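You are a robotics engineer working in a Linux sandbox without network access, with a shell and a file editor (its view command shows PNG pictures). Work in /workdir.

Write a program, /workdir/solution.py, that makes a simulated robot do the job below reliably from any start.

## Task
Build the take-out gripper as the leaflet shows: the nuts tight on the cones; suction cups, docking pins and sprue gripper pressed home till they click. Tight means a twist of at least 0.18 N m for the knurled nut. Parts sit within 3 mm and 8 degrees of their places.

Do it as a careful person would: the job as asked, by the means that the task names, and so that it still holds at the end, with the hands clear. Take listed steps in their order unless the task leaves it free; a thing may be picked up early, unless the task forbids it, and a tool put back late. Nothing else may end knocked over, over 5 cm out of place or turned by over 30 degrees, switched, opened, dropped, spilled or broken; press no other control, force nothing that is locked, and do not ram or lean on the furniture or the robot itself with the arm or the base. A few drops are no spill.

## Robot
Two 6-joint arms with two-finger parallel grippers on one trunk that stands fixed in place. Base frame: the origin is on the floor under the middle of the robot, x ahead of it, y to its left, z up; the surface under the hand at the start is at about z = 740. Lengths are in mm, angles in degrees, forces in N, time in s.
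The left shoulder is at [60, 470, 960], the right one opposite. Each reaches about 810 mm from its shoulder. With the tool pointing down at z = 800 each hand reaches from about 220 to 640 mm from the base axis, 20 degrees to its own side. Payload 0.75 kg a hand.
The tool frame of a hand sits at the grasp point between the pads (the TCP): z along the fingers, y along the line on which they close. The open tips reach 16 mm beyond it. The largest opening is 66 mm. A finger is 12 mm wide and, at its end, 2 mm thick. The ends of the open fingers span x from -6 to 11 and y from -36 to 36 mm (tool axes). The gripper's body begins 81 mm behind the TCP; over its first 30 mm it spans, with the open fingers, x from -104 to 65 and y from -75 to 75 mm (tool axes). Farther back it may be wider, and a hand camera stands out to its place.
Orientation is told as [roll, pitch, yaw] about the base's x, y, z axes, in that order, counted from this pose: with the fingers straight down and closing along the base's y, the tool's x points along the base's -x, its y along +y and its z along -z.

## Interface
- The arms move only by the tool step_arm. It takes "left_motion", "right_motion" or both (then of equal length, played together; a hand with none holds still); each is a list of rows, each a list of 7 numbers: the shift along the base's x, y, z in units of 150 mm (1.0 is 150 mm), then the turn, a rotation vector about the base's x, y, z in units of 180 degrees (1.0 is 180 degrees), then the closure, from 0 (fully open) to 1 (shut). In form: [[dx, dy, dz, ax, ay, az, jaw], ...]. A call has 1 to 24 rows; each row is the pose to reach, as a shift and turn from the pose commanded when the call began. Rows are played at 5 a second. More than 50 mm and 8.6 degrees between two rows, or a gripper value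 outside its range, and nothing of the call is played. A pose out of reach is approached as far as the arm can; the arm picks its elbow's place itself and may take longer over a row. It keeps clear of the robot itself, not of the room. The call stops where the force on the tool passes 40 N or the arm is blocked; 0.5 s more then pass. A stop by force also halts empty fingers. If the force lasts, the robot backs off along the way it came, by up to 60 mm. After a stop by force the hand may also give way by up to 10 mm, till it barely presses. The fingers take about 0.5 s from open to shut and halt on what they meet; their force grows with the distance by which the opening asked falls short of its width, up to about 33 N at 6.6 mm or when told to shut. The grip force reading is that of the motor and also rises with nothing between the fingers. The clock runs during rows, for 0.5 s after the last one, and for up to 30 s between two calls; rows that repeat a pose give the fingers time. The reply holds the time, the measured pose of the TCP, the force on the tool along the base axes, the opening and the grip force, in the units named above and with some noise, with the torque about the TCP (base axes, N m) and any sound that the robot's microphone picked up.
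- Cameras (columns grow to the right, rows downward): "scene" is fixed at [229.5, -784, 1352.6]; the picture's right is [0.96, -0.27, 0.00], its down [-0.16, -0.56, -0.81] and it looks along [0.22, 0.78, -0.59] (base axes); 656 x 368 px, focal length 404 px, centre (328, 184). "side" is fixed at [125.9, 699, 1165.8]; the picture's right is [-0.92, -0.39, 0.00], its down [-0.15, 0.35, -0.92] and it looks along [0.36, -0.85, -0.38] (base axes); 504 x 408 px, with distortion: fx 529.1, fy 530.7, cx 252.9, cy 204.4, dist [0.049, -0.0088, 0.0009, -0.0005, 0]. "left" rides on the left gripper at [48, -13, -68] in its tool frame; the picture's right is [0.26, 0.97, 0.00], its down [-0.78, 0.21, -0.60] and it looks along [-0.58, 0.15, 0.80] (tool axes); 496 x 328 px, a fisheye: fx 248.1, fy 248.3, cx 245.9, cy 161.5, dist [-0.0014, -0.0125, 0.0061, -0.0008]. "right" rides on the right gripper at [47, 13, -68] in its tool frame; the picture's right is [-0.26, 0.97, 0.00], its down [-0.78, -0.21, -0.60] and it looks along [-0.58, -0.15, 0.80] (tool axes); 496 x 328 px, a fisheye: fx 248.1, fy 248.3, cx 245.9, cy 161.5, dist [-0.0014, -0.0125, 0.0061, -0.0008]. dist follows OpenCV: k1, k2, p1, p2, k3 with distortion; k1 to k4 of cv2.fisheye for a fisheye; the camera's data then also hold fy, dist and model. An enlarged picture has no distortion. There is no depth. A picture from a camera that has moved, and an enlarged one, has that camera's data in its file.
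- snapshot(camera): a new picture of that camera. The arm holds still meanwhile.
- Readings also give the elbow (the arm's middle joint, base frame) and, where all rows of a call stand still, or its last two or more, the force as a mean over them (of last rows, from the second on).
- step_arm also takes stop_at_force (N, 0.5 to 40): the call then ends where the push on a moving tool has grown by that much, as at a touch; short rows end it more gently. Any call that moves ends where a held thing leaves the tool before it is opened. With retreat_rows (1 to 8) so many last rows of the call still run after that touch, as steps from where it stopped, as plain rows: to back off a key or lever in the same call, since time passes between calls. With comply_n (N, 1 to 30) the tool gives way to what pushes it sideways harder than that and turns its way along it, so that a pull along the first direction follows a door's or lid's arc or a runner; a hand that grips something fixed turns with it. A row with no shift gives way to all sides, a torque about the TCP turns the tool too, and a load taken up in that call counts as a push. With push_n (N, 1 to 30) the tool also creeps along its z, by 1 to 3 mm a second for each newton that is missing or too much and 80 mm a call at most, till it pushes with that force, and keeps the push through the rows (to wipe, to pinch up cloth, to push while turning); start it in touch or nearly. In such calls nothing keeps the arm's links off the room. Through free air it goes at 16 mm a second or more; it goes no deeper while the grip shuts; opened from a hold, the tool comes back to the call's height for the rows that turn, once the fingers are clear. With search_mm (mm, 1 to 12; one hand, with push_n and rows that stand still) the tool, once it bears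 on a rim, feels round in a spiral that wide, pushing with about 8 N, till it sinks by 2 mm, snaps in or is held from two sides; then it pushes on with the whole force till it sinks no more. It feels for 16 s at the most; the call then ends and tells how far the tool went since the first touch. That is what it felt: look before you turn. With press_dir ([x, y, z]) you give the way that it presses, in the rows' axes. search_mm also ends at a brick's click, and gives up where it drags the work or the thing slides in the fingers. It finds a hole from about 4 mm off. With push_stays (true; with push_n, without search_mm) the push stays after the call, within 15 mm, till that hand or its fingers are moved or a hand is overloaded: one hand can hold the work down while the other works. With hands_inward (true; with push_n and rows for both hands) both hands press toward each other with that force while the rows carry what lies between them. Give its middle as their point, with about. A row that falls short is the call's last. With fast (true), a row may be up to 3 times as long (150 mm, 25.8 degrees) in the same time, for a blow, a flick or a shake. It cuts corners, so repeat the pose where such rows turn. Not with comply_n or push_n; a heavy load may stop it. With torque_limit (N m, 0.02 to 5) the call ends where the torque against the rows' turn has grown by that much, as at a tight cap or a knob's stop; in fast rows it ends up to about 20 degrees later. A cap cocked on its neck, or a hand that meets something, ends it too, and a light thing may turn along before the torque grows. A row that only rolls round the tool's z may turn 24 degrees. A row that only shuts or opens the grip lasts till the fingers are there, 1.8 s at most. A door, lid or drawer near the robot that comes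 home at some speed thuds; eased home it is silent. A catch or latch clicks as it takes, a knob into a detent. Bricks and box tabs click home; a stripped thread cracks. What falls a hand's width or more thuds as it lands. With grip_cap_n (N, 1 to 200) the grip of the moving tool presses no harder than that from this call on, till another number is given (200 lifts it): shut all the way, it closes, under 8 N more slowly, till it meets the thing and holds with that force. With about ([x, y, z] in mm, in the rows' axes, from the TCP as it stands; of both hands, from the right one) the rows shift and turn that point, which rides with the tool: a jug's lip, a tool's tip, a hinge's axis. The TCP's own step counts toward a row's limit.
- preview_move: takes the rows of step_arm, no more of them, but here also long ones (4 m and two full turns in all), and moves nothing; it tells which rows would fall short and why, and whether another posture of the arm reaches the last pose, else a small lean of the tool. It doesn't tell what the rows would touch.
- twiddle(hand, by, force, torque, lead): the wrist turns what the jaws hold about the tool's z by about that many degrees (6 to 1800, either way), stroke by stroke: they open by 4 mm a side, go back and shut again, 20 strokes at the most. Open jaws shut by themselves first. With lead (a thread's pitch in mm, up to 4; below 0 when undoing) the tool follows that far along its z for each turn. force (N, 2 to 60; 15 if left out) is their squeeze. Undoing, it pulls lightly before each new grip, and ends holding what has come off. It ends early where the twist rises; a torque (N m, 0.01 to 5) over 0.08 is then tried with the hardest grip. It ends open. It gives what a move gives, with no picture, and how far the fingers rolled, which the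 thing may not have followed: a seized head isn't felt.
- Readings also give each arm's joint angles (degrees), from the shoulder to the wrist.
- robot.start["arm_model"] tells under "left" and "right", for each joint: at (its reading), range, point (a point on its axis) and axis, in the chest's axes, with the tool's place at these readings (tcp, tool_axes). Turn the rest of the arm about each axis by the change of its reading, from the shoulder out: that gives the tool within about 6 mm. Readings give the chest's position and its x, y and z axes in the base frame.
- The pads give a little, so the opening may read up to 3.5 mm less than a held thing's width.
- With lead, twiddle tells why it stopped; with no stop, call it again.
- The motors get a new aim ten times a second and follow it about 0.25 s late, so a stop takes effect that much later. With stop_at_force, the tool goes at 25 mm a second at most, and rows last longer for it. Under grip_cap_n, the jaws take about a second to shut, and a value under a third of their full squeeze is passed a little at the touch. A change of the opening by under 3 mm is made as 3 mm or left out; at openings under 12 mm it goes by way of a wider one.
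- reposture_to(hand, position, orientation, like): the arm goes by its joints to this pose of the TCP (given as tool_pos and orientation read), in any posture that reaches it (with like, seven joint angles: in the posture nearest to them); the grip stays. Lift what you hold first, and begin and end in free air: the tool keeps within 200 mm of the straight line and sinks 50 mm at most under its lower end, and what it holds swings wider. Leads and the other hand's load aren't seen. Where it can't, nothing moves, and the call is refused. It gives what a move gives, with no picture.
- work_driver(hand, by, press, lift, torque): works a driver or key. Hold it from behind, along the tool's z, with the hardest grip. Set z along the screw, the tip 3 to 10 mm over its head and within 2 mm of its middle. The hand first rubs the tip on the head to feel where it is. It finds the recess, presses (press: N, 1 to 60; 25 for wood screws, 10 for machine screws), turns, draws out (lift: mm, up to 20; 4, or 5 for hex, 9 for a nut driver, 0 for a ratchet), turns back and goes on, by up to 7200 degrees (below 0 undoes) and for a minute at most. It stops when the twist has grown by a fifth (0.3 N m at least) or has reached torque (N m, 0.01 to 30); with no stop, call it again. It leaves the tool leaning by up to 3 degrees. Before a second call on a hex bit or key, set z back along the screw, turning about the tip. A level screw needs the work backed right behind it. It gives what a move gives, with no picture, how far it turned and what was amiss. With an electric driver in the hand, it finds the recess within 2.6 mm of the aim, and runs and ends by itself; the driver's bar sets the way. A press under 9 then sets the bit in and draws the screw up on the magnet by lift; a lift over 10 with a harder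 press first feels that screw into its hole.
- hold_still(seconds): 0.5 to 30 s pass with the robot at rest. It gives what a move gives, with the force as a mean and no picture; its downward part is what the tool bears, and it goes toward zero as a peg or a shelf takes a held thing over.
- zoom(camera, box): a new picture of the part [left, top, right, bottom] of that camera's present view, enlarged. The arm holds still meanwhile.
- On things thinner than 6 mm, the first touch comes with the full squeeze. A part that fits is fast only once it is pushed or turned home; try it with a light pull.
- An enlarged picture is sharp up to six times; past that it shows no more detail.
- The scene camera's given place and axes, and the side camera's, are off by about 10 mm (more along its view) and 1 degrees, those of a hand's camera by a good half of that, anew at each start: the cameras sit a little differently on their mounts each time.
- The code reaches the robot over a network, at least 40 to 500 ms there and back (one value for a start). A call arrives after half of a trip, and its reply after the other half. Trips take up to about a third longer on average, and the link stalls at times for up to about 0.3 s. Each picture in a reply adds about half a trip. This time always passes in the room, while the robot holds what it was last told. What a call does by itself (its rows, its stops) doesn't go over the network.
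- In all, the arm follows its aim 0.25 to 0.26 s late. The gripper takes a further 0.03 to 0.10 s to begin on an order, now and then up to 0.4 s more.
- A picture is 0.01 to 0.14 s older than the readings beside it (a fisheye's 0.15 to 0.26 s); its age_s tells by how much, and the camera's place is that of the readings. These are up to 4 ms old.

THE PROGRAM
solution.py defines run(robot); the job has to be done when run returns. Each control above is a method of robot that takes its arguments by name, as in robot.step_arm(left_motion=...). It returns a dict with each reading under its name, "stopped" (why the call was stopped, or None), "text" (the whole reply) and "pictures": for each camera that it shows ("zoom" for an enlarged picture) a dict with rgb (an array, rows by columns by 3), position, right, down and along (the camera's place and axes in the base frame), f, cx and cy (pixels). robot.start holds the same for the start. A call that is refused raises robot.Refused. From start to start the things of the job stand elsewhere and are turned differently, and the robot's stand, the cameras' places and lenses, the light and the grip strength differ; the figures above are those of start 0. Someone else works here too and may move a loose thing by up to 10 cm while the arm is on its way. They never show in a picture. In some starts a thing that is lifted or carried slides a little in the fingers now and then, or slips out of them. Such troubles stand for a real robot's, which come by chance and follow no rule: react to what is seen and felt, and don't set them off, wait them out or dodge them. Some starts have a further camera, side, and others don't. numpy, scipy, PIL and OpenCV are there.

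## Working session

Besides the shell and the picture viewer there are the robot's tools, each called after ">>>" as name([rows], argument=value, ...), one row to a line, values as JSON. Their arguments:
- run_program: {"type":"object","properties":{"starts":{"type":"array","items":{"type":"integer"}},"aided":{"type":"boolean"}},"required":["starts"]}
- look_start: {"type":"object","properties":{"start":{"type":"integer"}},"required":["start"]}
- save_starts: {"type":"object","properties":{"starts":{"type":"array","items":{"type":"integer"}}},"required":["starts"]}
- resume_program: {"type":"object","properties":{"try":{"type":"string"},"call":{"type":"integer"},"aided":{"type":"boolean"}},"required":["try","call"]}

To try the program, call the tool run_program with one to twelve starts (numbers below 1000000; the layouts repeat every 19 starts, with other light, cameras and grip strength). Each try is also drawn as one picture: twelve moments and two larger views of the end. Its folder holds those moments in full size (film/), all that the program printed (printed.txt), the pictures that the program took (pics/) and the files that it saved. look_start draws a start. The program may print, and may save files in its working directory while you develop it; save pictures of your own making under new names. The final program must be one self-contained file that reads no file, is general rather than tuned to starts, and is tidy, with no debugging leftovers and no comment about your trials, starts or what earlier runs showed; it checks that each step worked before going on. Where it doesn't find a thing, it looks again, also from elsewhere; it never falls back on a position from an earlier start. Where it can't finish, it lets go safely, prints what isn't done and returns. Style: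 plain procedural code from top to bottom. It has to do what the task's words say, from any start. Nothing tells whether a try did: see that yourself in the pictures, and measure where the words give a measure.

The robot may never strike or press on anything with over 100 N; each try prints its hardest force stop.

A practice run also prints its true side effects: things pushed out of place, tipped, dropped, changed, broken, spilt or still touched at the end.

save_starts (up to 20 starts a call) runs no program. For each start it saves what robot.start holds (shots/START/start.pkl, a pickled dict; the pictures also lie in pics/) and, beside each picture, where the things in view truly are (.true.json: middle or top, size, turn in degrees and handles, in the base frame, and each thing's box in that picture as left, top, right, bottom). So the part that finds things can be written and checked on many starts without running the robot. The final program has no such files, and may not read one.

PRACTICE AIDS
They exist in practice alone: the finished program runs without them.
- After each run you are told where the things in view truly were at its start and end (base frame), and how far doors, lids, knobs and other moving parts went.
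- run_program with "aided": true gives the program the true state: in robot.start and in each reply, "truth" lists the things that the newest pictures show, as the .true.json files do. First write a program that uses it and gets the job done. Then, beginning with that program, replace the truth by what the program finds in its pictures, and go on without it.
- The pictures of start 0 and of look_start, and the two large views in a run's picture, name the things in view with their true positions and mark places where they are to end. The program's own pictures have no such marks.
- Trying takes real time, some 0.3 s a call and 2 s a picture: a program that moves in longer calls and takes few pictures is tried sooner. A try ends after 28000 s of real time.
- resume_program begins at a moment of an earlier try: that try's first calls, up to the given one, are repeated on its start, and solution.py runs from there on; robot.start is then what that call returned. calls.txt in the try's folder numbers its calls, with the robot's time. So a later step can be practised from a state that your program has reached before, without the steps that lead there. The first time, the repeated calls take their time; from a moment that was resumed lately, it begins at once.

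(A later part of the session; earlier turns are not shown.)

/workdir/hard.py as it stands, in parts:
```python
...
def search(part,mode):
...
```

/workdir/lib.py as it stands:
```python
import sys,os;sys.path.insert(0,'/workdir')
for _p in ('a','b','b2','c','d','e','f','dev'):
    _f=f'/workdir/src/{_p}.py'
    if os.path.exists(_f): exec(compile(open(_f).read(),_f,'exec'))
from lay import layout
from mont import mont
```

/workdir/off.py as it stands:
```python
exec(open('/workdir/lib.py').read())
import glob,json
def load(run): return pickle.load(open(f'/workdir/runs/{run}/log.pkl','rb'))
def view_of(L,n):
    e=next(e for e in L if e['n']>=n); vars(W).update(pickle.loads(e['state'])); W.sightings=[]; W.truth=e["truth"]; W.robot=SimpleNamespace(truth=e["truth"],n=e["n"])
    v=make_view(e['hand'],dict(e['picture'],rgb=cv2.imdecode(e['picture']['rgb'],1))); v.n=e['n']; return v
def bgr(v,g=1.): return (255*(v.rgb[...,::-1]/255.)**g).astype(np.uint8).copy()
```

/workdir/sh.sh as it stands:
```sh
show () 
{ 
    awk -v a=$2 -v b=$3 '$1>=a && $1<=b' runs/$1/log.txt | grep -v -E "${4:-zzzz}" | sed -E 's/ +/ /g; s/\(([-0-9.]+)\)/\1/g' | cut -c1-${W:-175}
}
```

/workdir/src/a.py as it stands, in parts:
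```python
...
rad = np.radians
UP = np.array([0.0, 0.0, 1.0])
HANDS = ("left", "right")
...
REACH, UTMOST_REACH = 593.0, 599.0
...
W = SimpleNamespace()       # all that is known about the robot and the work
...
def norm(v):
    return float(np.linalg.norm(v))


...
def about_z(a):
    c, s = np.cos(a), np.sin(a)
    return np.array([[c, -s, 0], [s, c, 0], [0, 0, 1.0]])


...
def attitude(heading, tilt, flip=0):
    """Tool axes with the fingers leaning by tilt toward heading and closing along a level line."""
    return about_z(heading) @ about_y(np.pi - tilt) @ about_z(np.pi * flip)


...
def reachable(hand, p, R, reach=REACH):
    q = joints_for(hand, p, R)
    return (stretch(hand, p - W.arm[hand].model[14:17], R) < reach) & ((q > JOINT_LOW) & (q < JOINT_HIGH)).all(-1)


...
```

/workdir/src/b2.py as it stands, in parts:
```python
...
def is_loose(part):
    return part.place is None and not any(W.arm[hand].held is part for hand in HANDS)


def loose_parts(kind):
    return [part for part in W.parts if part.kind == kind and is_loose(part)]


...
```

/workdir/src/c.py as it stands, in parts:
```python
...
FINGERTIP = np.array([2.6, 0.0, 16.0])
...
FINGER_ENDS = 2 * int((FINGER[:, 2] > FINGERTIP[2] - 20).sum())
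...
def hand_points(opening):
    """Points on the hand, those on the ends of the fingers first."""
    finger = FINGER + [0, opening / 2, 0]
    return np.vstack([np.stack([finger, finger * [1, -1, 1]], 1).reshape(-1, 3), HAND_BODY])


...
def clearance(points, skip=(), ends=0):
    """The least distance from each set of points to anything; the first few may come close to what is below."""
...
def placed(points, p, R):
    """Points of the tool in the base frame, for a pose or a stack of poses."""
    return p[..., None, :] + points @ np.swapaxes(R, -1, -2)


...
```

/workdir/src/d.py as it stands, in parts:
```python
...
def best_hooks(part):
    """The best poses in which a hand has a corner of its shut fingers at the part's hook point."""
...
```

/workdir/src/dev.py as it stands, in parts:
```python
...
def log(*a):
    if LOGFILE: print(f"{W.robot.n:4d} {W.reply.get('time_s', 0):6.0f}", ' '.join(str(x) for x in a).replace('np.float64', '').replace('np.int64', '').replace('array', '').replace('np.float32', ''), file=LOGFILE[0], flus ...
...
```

```bash
cd /workdir; . ./sh.sh; W=190; show 023_start130 1229 1520 'creep|steer|plate|shot|entering|aimed' | head -90
```

```text
1229 2235 plan cup [628.2 -87.9 766. ] [ 0. -0. -1.] [-42. -43.5 46. ] right score -23.7 shift None z [ 0.4 0.6 -0.7] (([-150. , 60. , -41.5]), ([0. , 1. , 0.3]))
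1234 2265 inspect cup [628.2 -87.9 766. ] None ('TRUE', [623.0, -68.0, 752.0], 22.0, 73)
1234 2265 OTHER REST [623.3 -70.6 752.3] [-0.2 0.9 0.3] 0.68
1236 2269 inspect cup [626.5 -82.6 748.5] (([0.4, 0.4, 0. ]), 0.46, 1.5, 1.0, 0.73, 0.0) ('TRUE', [623.0, -68.0, 752.0], 22.0, 73)
1247 2292 over bore err [-0.6 -1.4 1.4] F [-2. -0.8 1.3] Tz -0.02 gap 0.0
1249 2294 in bore err [-0.5 -0.4 -0.3] F [-4.8 -2.7 4.1] Tz 0.07 gap 0.0
1251 2295 pressing err [-1.5 -0.3 -1.3] F [-3.4 -2.3 6.5] Tz 0.0 gap 0.0
1252 2297 slid err [-1.9 -1.9 -3.4] F [ 7.2 3.8 -3.1] Tz -0.03 gap 0.0
1255 2300 plan cup [ 632.6 -113.2 748.5] [-0.2 0.9 0.3] [-42. -43.5 46. ] right score 11.2 shift [ -7.8 -29. 0. ] z [ 0.5 0.3 -0.8] False
1258 2311 new cup [622.4 -70.2 752.3] [-0.3 0.9 0.3] 0.61 ('TRUE', [623.0, -68.0, 752.0], 22.0, 73)
1258 2311 TROUBLE a cup was not where it had been seen
1259 2313 plan cup [625.9 -82.1 748.5] [-0.3 0.9 0.3] [-42. -43.5 46. ] right score 10.8 shift [ 7.8 -29. 0. ] z [ 0.3 0.6 -0.7] False
1261 2319 inspect cup [625.9 -82.1 748.5] (([-0.5, 0.7, 0. ]), 0.47, 2.1, 0.98, 0.82, 0.01) ('TRUE', [623.0, -68.0, 752.0], 22.0, 73)
1271 2334 over bore err [-0.9 -0.4 4. ] F [-5. -2.8 1.3] Tz 0.01 gap 0.0
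1273 2336 in bore err [-0.2 0.1 0.4] F [-2.9 -2.5 1.9] Tz 0.08 gap 0.0
1275 2337 pressing err [-0. -0.1 -0.4] F [-2.4 -1.3 3.3] Tz -0.05 gap 0.0
1276 2339 slid err [-1.1 1. -1.6] F [ 7.8 3.6 -3.7] Tz -0.05 gap 0.0
1279 2342 plan cup [ 632.1 -109.4 748.5] [-0.3 0.9 0.3] [-42. -43.5 46. ] right score 11.1 shift [ -7.8 -29. 0. ] z [ 0.5 0.3 -0.8] False
1282 2352 new cup [622.7 -69.9 752.3] [-0.3 0.9 0.3] 0.62 ('TRUE', [623.0, -67.0, 752.0], 22.0, 73)
1282 2352 TROUBLE a cup was not where it had been seen
1283 2355 plan cup [626.1 -81.9 748.5] [-0.3 0.9 0.3] [-42. -43.5 46. ] right score 10.8 shift [ 7.8 -29. 0. ] z [ 0.3 0.6 -0.7] False
1285 2362 inspect cup [626.1 -81.9 748.5] (([ 0.4, -0.3, 0. ]), 0.46, 2.1, 0.96, 0.83, 0.02) ('TRUE', [623.0, -67.0, 752.0], 22.0, 73)
1290 2373 over bore err [ 0.7 -0. 7.4] F [-4.5 -3.1 1.9] Tz 0.04 gap 0.0
1293 2376 in bore err [-0.1 -0. -0.2] F [-5.2 -2.8 3.2] Tz 0.04 gap 0.0
1295 2377 pressing err [-1.3 -0.5 -1.3] F [-6.5 -4. 4.5] Tz -0.01 gap 0.0
1296 2378 slid err [ 0.8 -2. -1.4] F [ 7.3 3.4 -4.7] Tz -0.08 gap 0.0
1299 2381 plan cup [ 635.1 -113.2 748.5] [-0.3 0.9 0.3] [-42. -43.5 46. ] right score 11.2 shift [ -7.8 -29. 0. ] z [ 0.5 0.3 -0.8] False
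1302 2392 new cup [622.5 -70.5 752.3] [-0.3 0.9 0.3] 0.62 ('TRUE', [623.0, -67.0, 752.0], 22.0, 73)
1302 2392 TROUBLE a cup was not where it had been seen
1303 2395 plan cup [626.1 -82.4 748.5] [-0.3 0.9 0.3] [-42. -43.5 46. ] right score 10.8 shift [ 7.8 -29. 0. ] z [ 0.3 0.6 -0.7] False
1305 2401 inspect cup [626.1 -82.4 748.5] (([-0.9, 1.5, 0. ]), 0.51, 2.1, 0.98, 0.8, 0.01) ('TRUE', [623.0, -67.0, 752.0], 22.0, 73)
1311 2411 over bore err [-0.9 0.4 2.9] F [-4.7 -2.9 2.6] Tz -0.04 gap 0.0
1313 2413 in bore err [0.3 0.7 0.6] F [-5.9 -3. 4. ] Tz 0.0 gap 0.0
1315 2414 pressing err [-0.6 0.6 0. ] F [1. 1.4 3.9] Tz -0.05 gap 0.0
1316 2416 slid err [-0.4 -0.3 0.7] F [ 7.1 3.1 -3.3] Tz 0.02 gap 0.0
1319 2419 plan cup [ 624.8 -111.2 748.5] [-0.2 0.9 0.3] [-42. -43.5 46. ] right score 11.1 shift [ -0. -30. 0.] z [ 0.5 0.3 -0.8] False
1322 2430 TROUBLE a cup was not where it had been seen
1323 2433 search right [ 624.8 -111.2 740. ] [('cup', 1)]
1326 2439 new cup [624.1 -71. 752.3] [-0.2 0.9 0.3] 0.71 ('TRUE', [624.0, -67.0, 752.0], 22.0, 73)
1326 2439 plan cup [627.2 -83. 748.5] [-0.2 0.9 0.3] [-42. -43.5 46. ] right score 10.8 shift [ 7.8 -29. 0. ] z [ 0.3 0.6 -0.7] False
1329 2451 inspect cup [627.2 -83. 748.5] (([-1.8, 2.7, 0. ]), 0.55, 1.5, 1.0, 0.69, 0.01) ('TRUE', [624.0, -67.0, 752.0], 22.0, 73)
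1335 2462 over bore err [0.5 0. 7. ] F [-7.4 -3.8 1.8] Tz -0.02 gap 0.0
1336 2463 in bore err [1.7 1.3 8. ] F [ 0. -0.1 1.4] Tz 0.03 gap 0.0
1338 2464 pressing err [ 0.3 0.8 -0.3] F [-4.9 -3.6 5. ] Tz 0.03 gap 0.0
1339 2466 slid err [-0.7 -0. -3.8] F [ 5.3 3. -2. ] Tz -0.06 gap 0.0
1342 2469 plan cup [ 632.3 -109.4 748.5] [-0.2 0.9 0.3] [-42. -43.5 46. ] right score 11.1 shift [ -7.8 -29. 0. ] z [ 0.5 0.3 -0.8] False
1345 2477 new cup [622.8 -70.1 752.3] [-0.3 0.9 0.3] 0.61 ('TRUE', [624.0, -67.0, 752.0], 23.0, 73)
1345 2477 TROUBLE a cup was not where it had been seen
1346 2480 plan cup [626.3 -82.1 748.5] [-0.3 0.9 0.3] [-42. -43.5 46. ] right score 10.8 shift [ 7.8 -29. 0. ] z [ 0.3 0.6 -0.7] False
1348 2486 inspect cup [626.3 -82.1 748.5] (([-0.7, 0.6, 0. ]), 0.4, 2.1, 0.96, 0.82, 0.02) ('TRUE', [624.0, -67.0, 752.0], 23.0, 73)
1351 2495 inspect cup [626.3 -82.1 748.5] (([ 1. , -0.5, 0. ]), 0.62, 1.6, 1.0, 0.82, 0.0) ('TRUE', [624.0, -67.0, 752.0], 23.0, 73)
1361 2517 over bore err [ 0.7 -0.5 5.4] F [-2. -1.9 1.3] Tz 0.09 gap 0.0
1364 2520 in bore err [0.8 0.2 0. ] F [-1.4 -1.4 1.9] Tz -0.02 gap 0.0
1366 2521 pressing err [ 0.4 -1.4 -0.9] F [ 4.9 3.3 -2.1] Tz -0.05 gap 0.0
1367 2523 slid err [-0.2 -2.6 -7.4] F [ 7.7 4.5 -3.6] Tz -0.06 gap 0.0
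1370 2526 plan cup [ 634.7 -114.3 748.5] [-0.3 0.9 0.3] [-42. -43.5 46. ] right score 11.2 shift [ -7.8 -29. 0. ] z [ 0.5 0.3 -0.8] False
1373 2535 new cup [622.6 -70.3 752.3] [-0.3 0.9 0.3] 0.55 ('TRUE', [624.0, -67.0, 752.0], 23.0, 73)
1373 2535 TROUBLE a cup was not where it had been seen
1374 2538 plan cup [626.1 -82.2 748.5] [-0.3 0.9 0.3] [-42. -43.5 46. ] right score 10.8 shift [ 7.8 -29. 0. ] z [ 0.3 0.6 -0.7] False
1376 2544 inspect cup [626.1 -82.2 748.5] (([-0.5, 0.6, 0. ]), 0.41, 2.0, 0.96, 0.83, 0.01) ('TRUE', [624.0, -67.0, 752.0], 23.0, 73)
1379 2553 inspect cup [626.1 -82.2 748.5] (([ 1.1, -0.1, 0. ]), 0.65, 1.5, 1.0, 0.82, 0.0) ('TRUE', [624.0, -67.0, 752.0], 23.0, 73)
1387 2574 over bore err [-0.6 -0.6 5.7] F [-0.1 0.1 2.3] Tz 0.03 gap 0.0
1390 2577 in bore err [ 0.4 -0.1 -0.2] F [-1.7 -1.6 2.5] Tz 0.01 gap 0.0
1392 2578 pressing err [-2.5 -1.1 -1.6] F [-3.9 -2.4 4. ] Tz -0.03 gap 0.0
1393 2580 slid err [-1.5 -3.9 -6.5] F [ 8.5 4.4 -3.4] Tz 0.02 gap 0.0
1396 2583 plan cup [ 633.3 -115.3 748.5] [-0.3 0.9 0.3] [-42. -43.5 46. ] right score 11.1 shift [-26. -15. 0.] z [ 0.5 0.3 -0.8] False
1399 2595 new cup [623. -70.6 752.3] [-0.3 0.9 0.3] 0.54 ('TRUE', [624.0, -67.0, 752.0], 23.0, 73)
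1399 2595 TROUBLE a cup was not where it had been seen
```

```bash
cd /workdir; cat hard.py | head -30; cat > sim11.py <<'E'
from off import *
L=load('023_start130')
v=view_of(L,962); print(W.plate,W.leaflet)
a=min(loose_parts('cup'),key=lambda p:norm(p.foot[:2]-(604,5))); print(a.foot)
R=np.array([attitude(h,l)@about_z(s) for h in rad(np.arange(0,360,4)) for l in rad(np.arange(20,75,3)) for s in rad(np.arange(0,360,6))])
for slope in (0.1,0.3,0.5,0.7):
  Rs=R[np.abs(R[:,2,1])<slope]
  for hand in HANDS:
    for op in (34,38):
      best=[]
      for z in (22,):
        for ax in (-4,0,4):
          p=a.foot+z*UP-Rs@(FINGERTIP+(ax,0,-2))
          ok=np.flatnonzero(reachable(hand,p,Rs,UTMOST_REACH))
          for some in np.array_split(ok,len(ok)//300+1):
            if not len(some): continue
            r=clearance(placed(hand_points(op),p[some],Rs[some]),[q for q in W.parts if q.kind=='cup'],FINGER_ENDS)
            k=r.argmax(); best.append((r[k],ax,Rs[some[k]][:,2].round(2),Rs[some[k]][:,1].round(2)))
      if best: print(slope,hand,op,max(best,key=lambda b:b[0]))
E
time python3 sim11.py
```

```text
exec(open('/workdir/lib.py').read())
import json,glob,itertools
def leaflet(s):
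    for f in glob.glob(f'/workdir/shots/{s%19}/pics/*.true.json'):
        for t in json.load(open(f))['things']:
            if t['name']=='leaflet':
                yaw=rad(t['yaw']+90); return np.r_[np.array(t['centre'][:2])-96.5*np.array([np.cos(yaw),np.sin(yaw)]),yaw]
def setup(s):
    pl,P=layout(s); W.plate=np.array([*pl,790,0.]); W.leaflet=leaflet(s)
    if W.leaflet is None: W.leaflet=np.array([pl[0]+180,pl[1],0])
    W.parts=[SimpleNamespace(kind=k,foot=np.r_[xy,745. if k=='pin' else 740.]) for k,xy in P]
    W.arm={h:SimpleNamespace(model=np.zeros(17),held=None) for h in HANDS}; W.balks=[]
def about_x(a): return turn([a,0,0])
def search(part,mode):
    r,H=BULK[part.kind]; best=[]
    for h in HANDS:
      for hd in range(0,360,10):
        C=[];K=[]
        for tilt in range(-45,46,5):
          for roll in ((0,) if mode in('plain','high','off') else (-30,-20,-10,0,10,20,30)):
            R=about_z(rad(hd))@about_x(rad(roll))@about_y(np.pi-rad(tilt)); t=abs(rad(tilt))
            low=2.5+5.5*np.sin(t)+5*np.cos(t)
            if mode=='tip':
                for off in ((0,0),):
                    p=part.foot+(H-1)*UP-16*R[:,2]
                    if reachable(h,p,R): C.append((p,R));K.append((h,hd,tilt,roll))
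                continue
            hs={'plain':{'cone':low,'nut':low,'cup':15,'sprue':33,'pin':48},}.get(mode,{'cone':low+3,'nut':low+5,'cup':low+19,'sprue':50,'pin':62})
            for dx in ((0,) if mode in('plain','high') else (-4,0,4)):
                p=part.foot+hs[part.kind]*UP-11*R[:,2]+dx*R[:,0]
[505.8  37.7 789.3   0. ] [664.  -76.6   0.1]
[604.4   4.8 740. ]
0.1 left 34 (np.float64(-7.922573114550589), 4, array([ 0.6, -0.3, -0.8]), array([ 0.3,  0.9, -0.1]))
0.1 left 38 (np.float64(-8.152451065457802), 4, array([ 0.6, -0.3, -0.8]), array([ 0.4,  0.9, -0.1]))
0.1 right 34 (np.float64(-8.955676451196155), 4, array([ 0.6,  0.3, -0.7]), array([-0.3,  0.9,  0.1]))
0.1 right 38 (np.float64(-8.81045330727602), 4, array([ 0.6,  0.3, -0.7]), array([-0.3,  0.9,  0.1]))
0.3 left 34 (np.float64(-7.860993620216366), 4, array([ 0.5, -0.3, -0.8]), array([ 0.2,  0.9, -0.2]))
0.3 left 38 (np.float64(-7.416907526697917), 4, array([ 0.5, -0.4, -0.8]), array([ 0.3,  0.9, -0.2]))
0.3 right 34 (np.float64(-6.465515958483479), 4, array([ 0.6,  0.3, -0.7]), array([-0.3,  0.9,  0.1]))
0.3 right 38 (np.float64(-6.786470499094619), 4, array([ 0.6,  0.3, -0.7]), array([-0.3,  0.9,  0.1]))
0.5 left 34 (np.float64(-7.0685423505993406), 4, array([ 0.3, -0.5, -0.8]), array([-0.3, -0.8,  0.5]))
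0.5 left 38 (np.float64(-7.15346502565415), 0, array([ 0.3, -0.5, -0.8]), array([-0.2, -0.9,  0.5]))
0.5 right 34 (np.float64(-4.699900474113123), -4, array([ 0.4,  0.5, -0.8]), array([ 0.2, -0.8, -0.5]))
0.5 right 38 (np.float64(-6.327221912621984), -4, array([ 0.4,  0.5, -0.8]), array([ 0.2, -0.8, -0.5]))
0.7 left 34 (np.float64(-7.0685423505993406), 4, array([ 0.3, -0.5, -0.8]), array([-0.3, -0.8,  0.5]))
0.7 left 38 (np.float64(-7.080466539107803), 0, array([ 0.3, -0.6, -0.8]), array([-0.2, -0.8,  0.6]))
0.7 right 34 (np.float64(-4.699900474113123), -4, array([ 0.4,  0.5, -0.8]), array([ 0.2, -0.8, -0.5]))
0.7 right 38 (np.float64(-6.046821208278928), 4, array([ 0.4,  0.6, -0.7]), array([-0.3,  0.8,  0.5]))
real	1m15.310s
user	2m6.890s
sys	0m4.704s
```

```bash
cd /workdir; . ./sh.sh; W=170; grep -l "plan cup.*shift \[" runs/*/log.txt; grep -E "plan cup|slid|bore|pressing|new cup|TROUBLE" runs/022_start111/log.txt | sed -E 's/ +/ /g' | cut -c1-170 | tail -32; ls runs/023_start130/pics | awk -F_ '$1>=975 && $1<=1010'
```

```text
runs/013_start2/log.txt
runs/013_start5/log.txt
runs/018_start35/log.txt
runs/019_start80/log.txt
runs/023_start130/log.txt
 48 104 new cup [ 517.6 -181.1 753. ] [ 0. -0. 1.] 0.93 ('TRUE', [518.0, -178.0, 753.0], 1.0, 0)
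 48 104 new cup [603.7 4.8 753. ] [ 0. -0. 1.] 0.57 ('TRUE', [604.0, 7.0, 753.0], 49.0, 0)
 48 104 new cup [ 325.3 -224.4 753. ] [-0. -0. 1.] 0.97 ('TRUE', [325.0, -222.0, 753.0], -168.0, 0)
 48 104 new cup [ 397.1 -263.1 753. ] [ 0. -0. 1.] 0.93 ('TRUE', [397.0, -261.0, 753.0], 11.0, 0)
 972 1778 TROUBLE no way was found to bring a cup to its place
 973 1789 TROUBLE no way was found to bring a cup to its place
 973 1789 TROUBLE no way was found to bring a cup to its place
987_zoom.json
987_zoom.png
990_zoom.json
990_zoom.png
```

```bash
cd /workdir; . ./sh.sh; W=170; for r in 018_start35 019_start80; do echo $r; grep -E "plan cup|slid|bore|pressing|new cup|TROUBLE|inspect cup" runs/$r/log.txt | sed -E 's/ +/ /g' | cut -c1-170 | tail -22; done; ls runs/023_start130/pics | head -5; grep -n "shot" runs/023_start130/log.txt | head -20; ls runs/023_start130
```

```text
018_start35
 218 459 plan cup [ 325.3 -224.8 740. ] [-0. 0. 1.] [ 42. -43.5 46. ] right score -2.8 shift None z [-0.5 0.3 -0.8] (([ 42. , -43.5, 46. ]), ([0., 0., 1.]))
 221 469 inspect cup [ 326.1 -223.7 740. ] (([ 0., -0., 0.]), (0.73), 2.0, (0.99), (0.9), (0.0)) ('TRUE', [325.0, -222.0, 753.0], -168.0, 0)
 259 516 plan cup [604.7 5.4 740. ] [ 0. -0. 1.] [42. 43.5 46. ] left score -8.6 shift [15.5 58. 0. ] z [ 0.3 -0.6 -0.7] False
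 263 558 inspect cup [605. 4.7 740. ] (([-0., 0., 0.]), (1.0), 1.0, (1.0), (0.9), (0.0)) ('TRUE', [604.0, 7.0, 753.0], 49.0, 0)
 265 561 inspect cup [605.4 4.8 740. ] (([-0., 0., 0.]), (0.97), 1.0, (1.0), (0.9), (0.0)) ('TRUE', [604.0, 7.0, 753.0], 49.0, 0)
 267 564 inspect cup [604.5 5.9 740. ] (([-0., -0., 0.]), (0.97), 1.0, (1.0), (0.92), (0.0)) ('TRUE', [604.0, 7.0, 753.0], 49.0, 0)
 269 568 inspect cup [605.8 5.1 740. ] (([0., 0., 0.]), (0.95), 1.0, (1.0), (0.9), (0.0)) ('TRUE', [604.0, 7.0, 753.0], 49.0, 0)
 269 568 TROUBLE a cup was not where it had been seen
 273 581 new cup [605.5 4.6 753. ] [ 0. -0. 1.] 1.0 ('TRUE', [604.0, 7.0, 753.0], 49.0, 0)
 273 581 plan cup [ 468. -203.5 748.5] [-0.9 -0.4 0.3] [42. 43.5 46. ] right score -2.0 shift None z [ 0.3 0.1 -0.9] (([ 10., -160., -50.]), ([0., 0., 1.]))
 278 604 inspect cup [ 468. -203.5 748.5] (([-0.7, 1.3, 0. ]), (0.7), 1.9, (1.0), (0.91), (0.01)) ('TRUE', [456.0, -207.0, 752.0], -24.0, 71)
 289 626 TROUBLE the cup can't be brought to its place as it is held
 313 670 TROUBLE the cup can't be brought to its place as it is held
 327 696 plan cup [357.8 17.7 740. ] [0. 0. 1.] [-42. 43.5 46. ] left score -0.4 shift None z [ 0. -0. -1.] (([-42. , 43.5, 46. ]), ([0., 0., 1.]))
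 332 715 inspect cup [357.7 15.8 740. ] (([-0., -0., 0.]), (0.98), 1.9, (1.0), (0.95), (0.0)) ('TRUE', [357.0, 17.0, 753.0], 131.0, 0)
 364 761 TROUBLE no way was found to bring a cup to its place
 365 794 TROUBLE no way was found to bring a cup to its place
 365 794 TROUBLE no way was found to bring a cup to its place
 365 794 TROUBLE no way was found to bring a cup to its place
 365 794 TROUBLE no way was found to bring a cup to its place
 365 794 TROUBLE no way was found to bring a cup to its place
 365 794 TROUBLE no way was found to bring a cup to its place
019_start80
 220 442 plan cup [ 376.2 -341.5 740. ] [0. 0. 1.] [-42. -43.5 46. ] right score -0.0 shift None z [-0. -0. -1.] (([-42. , -43.5, 46. ]), ([0., 0., 1.]))
 223 449 inspect cup [ 374.3 -342.1 740. ] (([-0., 0., 0.]), (0.96), 1.8, (1.0), (0.97), (0.0)) ('TRUE', [376.0, -339.0, 753.0], 142.0, 0)
 237 471 TROUBLE dropped
 239 475 new cup [ 370.3 -167.9 753. ] [-0. -0. -1.] 0.88 ('TRUE', [370.0, -164.0, 753.0], -63.0, 180)
 239 475 plan cup [ 460.8 -390. 740. ] [0. 0. 1.] [-42. -43.5 46. ] right score -0.0 shift None z [-0. -0. -1.] (([-42. , -43.5, 46. ]), ([0., 0., 1.]))
 242 484 inspect cup [ 459.3 -390.5 740. ] (([0., 0., 0.]), (0.98), 1.9, (1.0), (0.95), (0.0)) ('TRUE', [462.0, -386.0, 753.0], -97.0, 0)
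 256 506 TROUBLE dropped
 267 546 new cup [ 455.7 -184.9 753. ] [-0. -0. 1.] 0.32 ('TRUE', [454.0, -178.0, 755.0], -149.0, 38)
 267 546 plan cup [ 533.9 -258.4 740. ] [-0. -0. 1.] [-42. -43.5 46. ] right score -0.0 shift None z [ 0. 0. -1.] (([-42. , -43.5, 46. ]), ([0., 0., 1.]))
 270 563 inspect cup [ 533.1 -258.8 740. ] (([-0., 0., 0.]), (0.95), 1.9, (1.0), (0.95), (0.0)) ('TRUE', [534.0, -254.0, 753.0], 87.0, 0)
 310 626 plan cup [357.7 -18.2 740. ] [ 0. -0. 1.] [-42. 43.5 46. ] right score -0.7 shift None z [ 0.1 0. -1. ] (([-42. , 43.5, 46. ]), ([0., 0., 1.]))
 312 639 inspect cup [358.1 -18.2 740. ] (([0., 0., 0.]), (0.96), 1.8, (1.0), (0.96), (0.0)) ('TRUE', [356.0, -15.0, 753.0], 0.0, 0)
 347 689 TROUBLE no way was found to stand a fallen cup up
 348 702 plan cup [ 455.7 -184.9 740. ] [-0. -0. 1.] [ 42. -43.5 46. ] right score -4.3 shift [ 7.8 -29. 0. ] z [-0.4 0.7 -0.5] False
 351 742 inspect cup [ 455.7 -184.9 740. ] None ('TRUE', [454.0, -178.0, 755.0], -149.0, 38)
 353 746 inspect cup [ 455.7 -184.9 740. ] None ('TRUE', [454.0, -178.0, 755.0], -149.0, 38)
 355 750 inspect cup [ 455.7 -184.9 740. ] None ('TRUE', [454.0, -178.0, 755.0], -149.0, 38)
 358 760 inspect cup [ 455.7 -184.9 740. ] None ('TRUE', [454.0, -178.0, 755.0], -149.0, 38)
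 358 760 TROUBLE a cup was not where it had been seen
 367 789 new cup [ 457.3 -183.7 753. ] [ 0. -0. 1.] 0.3 ('TRUE', [454.0, -178.0, 755.0], -149.0, 38)
 367 789 TROUBLE no way was found to bring a cup to its place
 367 789 TROUBLE no way was found to stand a fallen cup up
000_left.json
000_left.png
000_right.json
000_right.png
000_scene.json
109: 149    241    shot side
150: 196    308    shot side
191: 245    379    shot side
271: 366    560    shot side
622: 979   1745    shot side
625: 982   1751    shot side
642:1004   1814    shot side
645:1007   1820    shot side
675:1046   1896    shot side
778:1170   2099    shot side
781:1173   2104    shot side
799:1201   2176    shot side
802:1204   2181    shot side
818:1224   2229    shot side
821:1227   2233    shot side
836:1250   2294    shot side
839:1253   2297    shot side
857:1274   2336    shot side
860:1277   2339    shot side
874:1294   2376    shot side
calls.txt
cp_cone.pkl
cp_nut.pkl
cp_sprue.pkl
cp_survey.pkl
drives.pkl
film
film.png
log.pkl
log.txt
pics
printed.txt
solution.py
texts.txt
```

```bash
cd /workdir; grep -l "push_n" src/x*.py old/*/* 2>/dev/null | head; cat > sim12.py <<'E'
from off import *
L=load('023_start130')
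v=view_of(L,962); print(W.plate,W.leaflet)
a=min(loose_parts('cup'),key=lambda p:norm(p.foot[:2]-(604,5))); print(a.foot)
print([ (p.kind,p.foot.round()) for p in W.parts if is_loose(p)])
for h in best_hooks(a)[:6]:
    P=placed(hand_points(0),h.p,h.R); r=clearance(P[:,None],[a]); k=r.argmin(); print(h.hand,round(h.score,1),h.R[:,2].round(2),h.R[:,1].round(2),r.min().round(1),hand_points(0)[k],P[k].round())
R=np.array([attitude(h,l)@about_z(s) for h in rad(np.arange(-90,90,3)) for l in rad(np.arange(30,70,2)) for s in rad(np.arange(0,360,10))])
for hand in HANDS:
  for op in (0,30,66):
    best=[]
    for sy in (1,-1):
      Rs=R[np.abs(R[:,2,0])>0.1]
      if op: Rs=Rs[Rs[:,2,1]*sy<0.02]
      corner=FINGERTIP-np.column_stack([5.5*np.sign(Rs[:,2,0]),2*np.clip(Rs[:,2,1]/0.4,-1,1)*(op==0)-sy*(op/2+1)*(op>0),0*Rs[:,2,2]])
      p=a.foot+26*UP-np.einsum('nij,nj->ni',Rs,corner)
      ok=np.flatnonzero(reachable(hand,p,Rs,UTMOST_REACH))
      for some in np.array_split(ok,len(ok)//300+1):
            if not len(some): continue
            r=clearance(placed(hand_points(op),p[some],Rs[some]),[q for q in W.parts if q.kind=='cup'],FINGER_ENDS)
            k=r.argmax(); P=placed(hand_points(op),p[some[k]],Rs[some[k]]); j=clearance(P[:,None],[a]).argmin()
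            best.append((r[k].round(1),Rs[some[k]][:,2].round(2),Rs[some[k]][:,1].round(2),hand_points(op)[j].round(),P[j].round()))
    print(hand,op,max(best,key=lambda b:b[0]))
E
time python3 sim12.py
```

```text
old/src_v3/dev.py
[505.8  37.7 789.3   0. ] [664.  -76.6   0.1]
[604.4   4.8 740. ]
[('cup', array([ 518., -182.,  740.])), ('pin', array([370., -43., 745.])), ('cup', array([604.,   5., 740.])), ('cup', array([ 326., -224.,  740.])), ('cup', array([ 398., -263.,  740.])), ('pin', array([ 371., -101.,  745.]))]
right -2.3 [ 0.3  0.7 -0.6] [ 0.6 -0.6 -0.5] 0.0 [-20.2  -4.2 -37. ] [573. -34. 789.]
right -3.1 [ 0.3  0.7 -0.6] [ 0.7 -0.6 -0.4] -1.2 [-15.  -18.3 -21. ] [572. -15. 787.]
left -3.7 [ 0.4 -0.5 -0.8] [-0.8 -0.6  0. ] -2.5 [-15.   18.3 -21. ] [570.  17. 787.]
right -3.8 [ 0.3  0.7 -0.6] [ 0.8 -0.5 -0.3] -2.2 [-17.6 -21.8 -29. ] [566. -23. 787.]
right -3.8 [ 0.3  0.6 -0.7] [-0.9  0.5  0. ] -3.1 [ 22.8  21.8 -29. ] [565. -20. 786.]
right -3.9 [ 0.3  0.6 -0.7] [ 0.9 -0.5  0. ] -3.1 [-17.6 -21.8 -29. ] [565. -20. 786.]
left 0 (np.float64(0.2), array([ 0.4, -0.5, -0.8]), array([-0.7, -0.7,  0.1]), array([-20.,  62., -96.]), array([509.,  27., 851.]))
left 30 (np.float64(-0.5), array([ 0.2, -0.7, -0.7]), array([-0.5, -0.7,  0.6]), array([-102.,  -22.,  -94.]), array([496., 104., 789.]))
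left 66 (np.float64(1.4), array([ 0.2, -0.8, -0.6]), array([-0.4, -0.6,  0.7]), array([-102.,    0.,  -94.]), array([482.,  84., 811.]))
right 0 (np.float64(0.6), array([ 0.3,  0.7, -0.6]), array([ 0.4, -0.7, -0.6]), array([-20., -25., -37.]), array([563., -16., 808.]))
right 30 (np.float64(-0.5), array([ 0.6,  0.4, -0.7]), array([-0.3,  0.9,  0.2]), array([16., 27., -7.]), array([573.,  36., 788.]))
right 66 (np.float64(6.0), array([ 0.3,  0.7, -0.7]), array([ 0.6, -0.7, -0.5]), array([-20.,  37., -37.]), array([579., -38., 792.]))
real	0m35.013s
user	0m58.164s
sys	0m2.379s
```

```bash
cd /workdir; . ./sh.sh; W=150; grep -n "tighten" runs/023_start132/log.txt | head -20; show 023_start132 700 1010 'creep|steer|plate|shot|entering|aimed|grip [0-9]' | head -110
```

```text
169: 231    408 tighten left [ -0.  90. 300.]
234: 348    610 tighten left [-21.  20. 120.]
364: 558   1019 tighten right [-21. 110. 120.]
456: 743   1388 tighten right [-39.  90.  90.]
468: 779   1457 tighten right [-39.  90.  90.]
477: 795   1477 tighten right [-39.  90.  90.]
547: 961   1798 tighten right [-39.  90.  90.]
565:1002   1855 tighten right [-39.  90.  90.]
 700 1321 twists [0.06, 0.36, 0.19] 0.08
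 701 1321 in place nut (([-0.1, 0.3, 0.1]), 0.77, 51, 0.78) ('TRUE', [463.0, -4.0, 819.0], 81.0, 0)
 702 1324 plan nut [417.4 260.5 740. ] [ 0. -0. 1.] [ 42. -43.5 22. ] left score -2.7 shift None z [-0.5 -0.3 -0.8] (([ 42. , -43.5, 22. ]), ([0., 0.,
 706 1337 inspect nut [417.3 260.2 740. ] (([-0., -0., 0.]), 0.89, 2.1, 1.0, 0.9, 0.0) ('TRUE', [422.0, 260.0, 747.0], -2.0, 0)
 713 1347 down err [-1.2 0.9 -0.5] F [ 1.2 -0.3 1.3] Tz -0.01 gap 35.9
 714 1348 shut err [-1.3 -0.1 -0.8] F [ 3.1 -0.6 2.4] Tz 0.02 gap 25.0
 717 1351 inhand nut [ 8.4 -0. 17.9] (([-0.9, -0. , -0.2]), ([-0.1, 0.4, 0. ]), 0.81, 48) None
 720 1360 inhand nut [ 7.5 -0. 17.7] (([ 0.2, -0. , -0.1]), ([ 0. , 0.2, -0. ]), 0.89, 57) None
 735 1378 sunk 48.8 err [ 0.5 0.8 -7.8] [2.2, -2.8, 2.1]
 739 1383 lowered 31.0 err [ 0.5 -0.3 -0.5] F [ 3.6 -3.5 2.1] Tz 0.01 gap 24.9
 743 1388 in place nut (([ 0.4, -0.1, 8.9]), 0.91, 60, 0.82) ('TRUE', [547.0, -4.0, 828.0], 97.0, 0)
 743 1388 confirm 1.0 0.81
 743 1388 tighten right [-39. 90. 90.]
 751 1406 down err [-1.1 -1.4 0. ] F [-1.5 -1.8 1.7] Tz 0.02 gap 39.8
 757 1417 stroke 90 err [-1. 1.6 -0.3] F [-11.2 -11.7 6.3] Tz 0.04 gap 25.1
 763 1429 stroke 90 err [-0.8 1.1 -0. ] F [-5.6 -7.9 3.9] Tz 0.04 gap 25.6
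 770 1442 stroke 90 err [-1.1 0.9 -1.8] F [-6.3 -8.7 2.8] Tz 0.03 gap 25.1
 772 1444 in place nut (([0.2, 0.1, 7.8]), 0.73, 48, 0.75) ('TRUE', [547.0, -4.0, 827.0], -178.0, 0)
 777 1453 TROUBLE the fingers did not shut on the nut
 779 1457 tighten right [-39. 90. 90.]
 793 1474 down err [-0.1 0.7 13.7] F [-3.8 -2.6 1.2] Tz 0.03 gap 40.3
 794 1475 TROUBLE the right fingers met something on their way down
 795 1477 tighten right [-39. 90. 90.]
 803 1487 down err [-0.3 -0.3 0.2] F [-2.9 -0.8 0.8] Tz 0.05 gap 40.3
 806 1493 stroke 90 err [1.1 1.2 0.9] F [-7. -9.4 4.7] Tz 0.03 gap 26.0
 813 1507 stroke 90 err [2.2 0.7 0.6] F [ 0.6 -3.3 2.3] Tz 0.13 gap 25.0
 818 1518 stroke 90 err [ 0.2 0.8 -0.2] F [-3.8 -6.3 0.8] Tz 0.01 gap 25.7
 820 1520 in place nut (([0.2, 0. , 6.8]), 0.64, 42, 0.75) ('TRUE', [547.0, -4.0, 826.0], -99.0, 0)
 824 1530 stroke 90 err [ 0.4 0.7 -0.7] F [-3.4 -6.8 3. ] Tz 0.07 gap 25.0
 828 1541 stroke 90 err [ 1.4 1.1 -0.2] F [-4.8 -7.1 3.8] Tz 0.1 gap 25.9
 835 1554 stroke 90 err [-0.8 0.7 -0.4] F [-4.2 -5.6 1.7] Tz 0.07 gap 24.9
 837 1556 in place nut (([ 0.1, -0.3, 5.5]), 0.7, 46, 0.76) ('TRUE', [547.0, -4.0, 825.0], -1.0, 0)
 842 1567 stroke 90 err [0.3 0.9 0.3] F [-5.6 -7.4 4.4] Tz 0.04 gap 25.9
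 846 1577 stroke 90 err [1.1 1.1 0.4] F [-5.3 -7.8 3.5] Tz 0.04 gap 25.0
 850 1587 stroke 90 err [-0.6 0.8 -0.3] F [-4.1 -5.5 1. ] Tz 0.04 gap 25.0
 852 1589 in place nut (([-0.1, -0.2, 4.4]), 0.65, 43, 0.74) ('TRUE', [547.0, -4.0, 823.0], 74.0, 0)
 855 1598 stroke 90 err [1.7 0.6 1.4] F [-3.7 -6.1 2.7] Tz 0.1 gap 26.0
 861 1612 stroke 90 err [ 1.6 1. -0.4] F [-5.9 -8.4 3.5] Tz 0.09 gap 25.0
 867 1624 stroke 90 err [-0.4 1. -0.2] F [-5. -7.4 2.4] Tz 0.06 gap 25.9
 869 1626 in place nut (([-0.2, -0.2, 3.4]), 0.64, 42, 0.73) ('TRUE', [547.0, -4.0, 822.0], 157.0, 0)
 874 1637 stroke 90 err [ 0.1 0.6 -0.8] F [-2.3 -5.3 3.6] Tz 0.05 gap 25.0
 881 1651 stroke 90 err [0.9 0.9 0.7] F [-2.7 -5.4 1.9] Tz 0.08 gap 25.9
 887 1664 stroke 90 err [-0.2 0.8 -0.5] F [-3.6 -7. 2.6] Tz 0.05 gap 25.0
 889 1666 in place nut (([ 0.1, -0.1, 2.1]), 0.59, 39, 0.75) ('TRUE', [547.0, -4.0, 821.0], -109.0, 0)
 893 1677 stroke 90 err [2. 0.8 0.2] F [-4.1 -6.4 1.5] Tz 0.08 gap 26.0
 898 1688 stroke 90 err [1.8 0.7 0.6] F [-2.3 -5.5 2.2] Tz 0.11 gap 25.0
 903 1700 stroke 90 err [ 0.7 1.1 -0.3] F [-4.7 -7. 4. ] Tz 0.06 gap 26.0
 905 1702 in place nut (([-0.3, 0.1, 0.1]), 0.58, 38, 0.77) ('TRUE', [547.0, -4.0, 820.0], -21.0, 0)
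 909 1712 stroke 90 err [1.3 0.8 0.5] F [-3.5 -5.5 3.1] Tz 0.07 gap 25.0
 915 1725 stroke 90 err [ 0.7 0.9 -0.7] F [-5.4 -7. 2.7] Tz 0.05 gap 26.0
 919 1732 !! [] stopped in row 12 (right hand): the torque grew by the amount asked; the commanded pose is now the measured one
 919 1736 stroke 90 err [ 2.1 -0.2 -0.3] F [1.9 3.9 2.2] Tz -0.32 gap 25.0
 921 1737 in place nut (([-0.2, 0. , 0.1]), 0.64, 42, 0.72) ('TRUE', [547.0, -4.0, 819.0], 86.0, 0)
 927 1747 stroke 18 err [-0.6 -3.5 -0.7] F [13.7 11.5 -4.8] Tz 0.21 gap 25.7
 934 1756 stroke 18 err [-0.2 -2. 1.1] F [ 8. 4.7 -1.1] Tz 0.13 gap 25.9
 940 1764 stroke 18 err [-0.2 -1.3 0.7] F [ 6.9 5.4 -2.8] Tz 0.1 gap 24.9
 941 1766 twists [0.14, 0.06, 0.04] 0.065
 942 1766 in place nut (([-0. , -0.1, 0.3]), 0.79, 52, 0.74) ('TRUE', [547.0, -4.0, 819.0], 83.0, 0)
 947 1772 !! [] stopped in row 13 (right hand): the torque grew by the amount asked; the commanded pose is now the measured one
 947 1777 stroke 90 err [-9.7 -3.6 -1.5] F [-1.3 1.3 4.5] Tz 0.0 gap 23.6
 949 1778 in place nut (([ 0. , -0.1, 0.1]), 0.71, 47, 0.75) ('TRUE', [547.0, -4.0, 819.0], 83.0, 0)
 953 1786 stroke 18 err [-0.7 -3.3 0.1] F [17.9 14.7 -1. ] Tz 0.15 gap 25.9
 959 1794 TROUBLE the fingers did not shut on the nut
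 961 1798 tighten right [-39. 90. 90.]
 970 1809 down err [-2. -0.7 0.2] F [-7.9 -5.6 0.5] Tz -0.02 gap 40.1
 973 1811 !! [] stopped in row 8 (right hand): the held thing left the tool; the commanded pose is now the measured one
 973 1815 stroke 90 err [-14.6 -15.1 -6.2] F [-3.1 -1.2 -0.5] Tz 0.02 gap 0.0
 975 1816 in place nut (([ 0.1, -0.2, 0.3]), 0.83, 55, 0.76) ('TRUE', [547.0, -4.0, 819.0], 83.0, 0)
 981 1826 stroke 18 err [-0.2 -2.9 1.7] F [12. 9.7 -3.9] Tz 0.23 gap 25.6
 988 1835 stroke 18 err [-1. -4. -4.9] F [ 9. 6.6 -4.9] Tz 0.18 gap 25.1
 993 1842 stroke 18 err [ 1.4 1.1 -0.4] F [ 7.9 6.3 -3.7] Tz 0.09 gap 25.9
 994 1844 twists [0.15, 0.1, 0.01] 0.08
 995 1844 in place nut (([-0.2, -0.3, 0.3]), 0.73, 48, 0.73) ('TRUE', [547.0, -4.0, 819.0], 68.0, 0)
1000 1851 TROUBLE the fingers did not shut on the nut
1002 1855 tighten right [-39. 90. 90.]
```

```bash
cd /workdir; cat > t12.py <<'E'
import re,glob
for f in sorted(glob.glob('runs/02[23]_*/log.txt')):
    cur=None; out=[]
    for l in open(f):
        m=re.search(r'tighten (\w+) \[ *([-\d.]+)',l)
        if m: cur=[m.group(2)]; out.append(cur); last=None; stopped=False
        if cur is None: continue
        if 'torque grew' in l: stopped=True; cur.append('S')
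        m=re.search(r"in place nut.*TRUE.*\], ([-\d.]+), \d",l)
        if m:
            y=float(m.group(1))
            if stopped and last is not None and 'stroke 18' in prev: cur.append('%+d'%((y-last+180)%360-180))
            elif stopped and len(cur)>2 and last is not None: cur.append('(%+d)'%((y-last+180)%360-180))
            last=y
        if ' stroke ' in l: prev=l
        m=re.search(r'twists (\[.*\])',l)
        if m: cur.append(m.group(1).replace(' ','')); stopped=True
        if 'plan ' in l or 'CHECK' in l: cur=None
    if out: print(f.split('/')[1],' | '.join(' '.join(c) for c in out))
E
python3 t12.py
```

```text
022_start100 -0. S [0.34,0.21,-0.07] -2 | -15. S [0.12,0.35,0.29] -11 | -27. S [0.36,0.15,-0.03] -3 | -0. S [0.43,0.03,-0.09] -2
022_start102 -0. S [0.16,0.16,0.14] +0 S (-1) [0.03,0.21,0.12] +0 S (+0) | -0. S [0.06,0.22,0.23] -8 | -21. S [0.17,0.39,0.17] -9 | -21. S [0.11,0.08,0.19] -14 S (+0) [0.07,0.23,0.14] -1 | -33. S [0.17,0.09,0.06] -7 S (+0) [0.12,0.16,0.12] -10 S (+2) [0.18,0.18,0.09] -1
022_start105 -0. S [0.09,0.34,0.26] -9 | -0. S [0.21,0.3,0.18] -35 | -0. S [0.33,0.34,0.1] -5 | -0. S [0.18,0.33,0.3] -17
022_start106 -8. S [0.01,0.39,0.39] -13 | -0. S [0.15,0.4,0.39] -22 | -27. S [0.15,0.21,0.41] -5 | -33. S [0.23,0.17,0.08] -7
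022_start107 -0. S [0.35,0.31,0.21] -1 | -0. S [0.19,0.23,0.09] -32 | -15. S [-0.03,0.25,0.36] -14
022_start108 -0. S [0.12,0.4,0.06] -3 | -0. S [0.13,0.16,0.31] -9 | -15. S [0.01,0.38,0.32] -9 | -0. S [0.11,0.35,0.16] +0
022_start109 -0. S [0.04,0.29,0.26] -3 | -0. | -0. S [0.15,0.07,0.14] -14 S (-7) | -0. S [0.27,0.16,0.08] +0 | -8. S [-0.01,0.34,0.25] -7 | -33. S [0.29,0.2,0.09] -4
022_start110 -21. S [0.04,0.21,0.31] -11 | -27. S [0.28,0.18,-0.05] -11 | -39. S [0.35,0.23,0.2] -23 | -39. [0.14,0.26,0.04] -13
022_start111 -0. S [0.01,0.34,0.25] -7 | -21. S [0.26,0.18,0.03] -10 | -27. S [0.34,0.24,0.09] -15 | -39. [0.07,0.03,0.03] -57 (+71) (+135) (+109) (+108) (+108) (+111) S (+160) [0.1,0.03,0.28] -4
022_start112 -0. S [0.29,0.08,-0.02] -1 | -0. S [0.24,0.22,0.06] -16 | -0. S [0.22,0.22,0.17] -14 S (+0) [0.15,0.21,0.04] +0 S (+0) [0.23,0.24,0.03] +0 | -0. S [0.2,0.12,0.12] -2 S (-1) [0.09,0.13,0.13] +0 S (+0) [0.24,0.12,0.16] +0
022_start95 -0. S [0.26,0.02,0.5] -11 | -0. S [-0.09,0.41,0.29] +0 | -0. S [0.37,0.13,0.39] -10 | -27. S [0.3,0.32,0.2] -12
022_start97 -0. S [0.08,0.22,0.4] -6 | -0. S [0.27,0.3,0.12] -8 | -0. S [0.29,0.25,-0.03] -23 | -0. S [0.35,0.11,0.04] -10
023_start115 -0. S [0.31,0.35,0.19] -11 | -0. S [0.13,0.24,0.24] -36 | -0. S [0.25,0.34,0.19] -14 | -0. S [0.13,0.26,0.31] -1
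023_start117 -21. S [0.17,0.25,0.15] -8 | -21. S [0.22,0.1,0.44] -11 | -0. S [0.38,0.31,0.15] -17 | -33. S [0.45,0.19,-0.01] -13
023_start118 -0. S [0.05,0.26,0.33] -3 | -21. | -21. S [0.01,0.0,-0.08] -48 S (-55) [0.22,-0.04,0.31] -7 | -0. S [0.02,0.35,0.35] -6 | -0. S [0.26,0.32,0.12] -15
023_start119 -0. S [0.23,0.19,0.08] -1 | -0. S [0.24,0.17,0.05] -15 | -27. S [0.24,0.24,0.04] -8 | -15. S [0.4,0.2,-0.05] -8
023_start120 -0. S [0.2,-0.27,0.44] -6 | -0. S [0.28,0.16,0.17] +0 | -0. S [0.12,0.3,0.04] -4 | -0. S [0.37,0.3,0.08] -6
023_start122 -0. S [0.12,0.24,0.32] -1 | -0. S [0.25,0.35,0.0] -3 | -0. S [0.14,0.31,0.18] +0 | -15. S [0.52,0.24,0.02] -8
023_start126 -0. S [0.16,0.08,0.27] -2 | -0. S [0.12,0.28,0.05] -4 | -0. S [0.11,0.32,0.24] -4 | -15. S [0.0,0.29,0.26] -11
023_start130 -0. S [0.18,0.32,0.17] -1 | -27. [0.27,0.45,0.22] -13 | -21. | -21. S [0.28,0.42,0.19] -12 | -39. S [0.17,0.2,0.04] -8 S (+0) [0.25,0.28,0.07] -1
023_start131 -0. S [0.2,0.23,0.06] -1 | -0. S [0.23,0.38,0.05] -7 | -0. S [0.39,0.19,0.09] -7 | -0. S [0.03,0.39,0.21] -4
023_start132 -0. S [0.32,0.19,-0.03] -5 | -21. S [-0.06,0.25,0.22] -8 | -21. S [0.06,0.36,0.19] -10 | -39. | -39. | -39. S [0.14,0.06,0.04] -3 S (+0) | -39. [0.15,0.1,0.01] -15 | -39. S [-0.11,0.42,0.05] +0
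```

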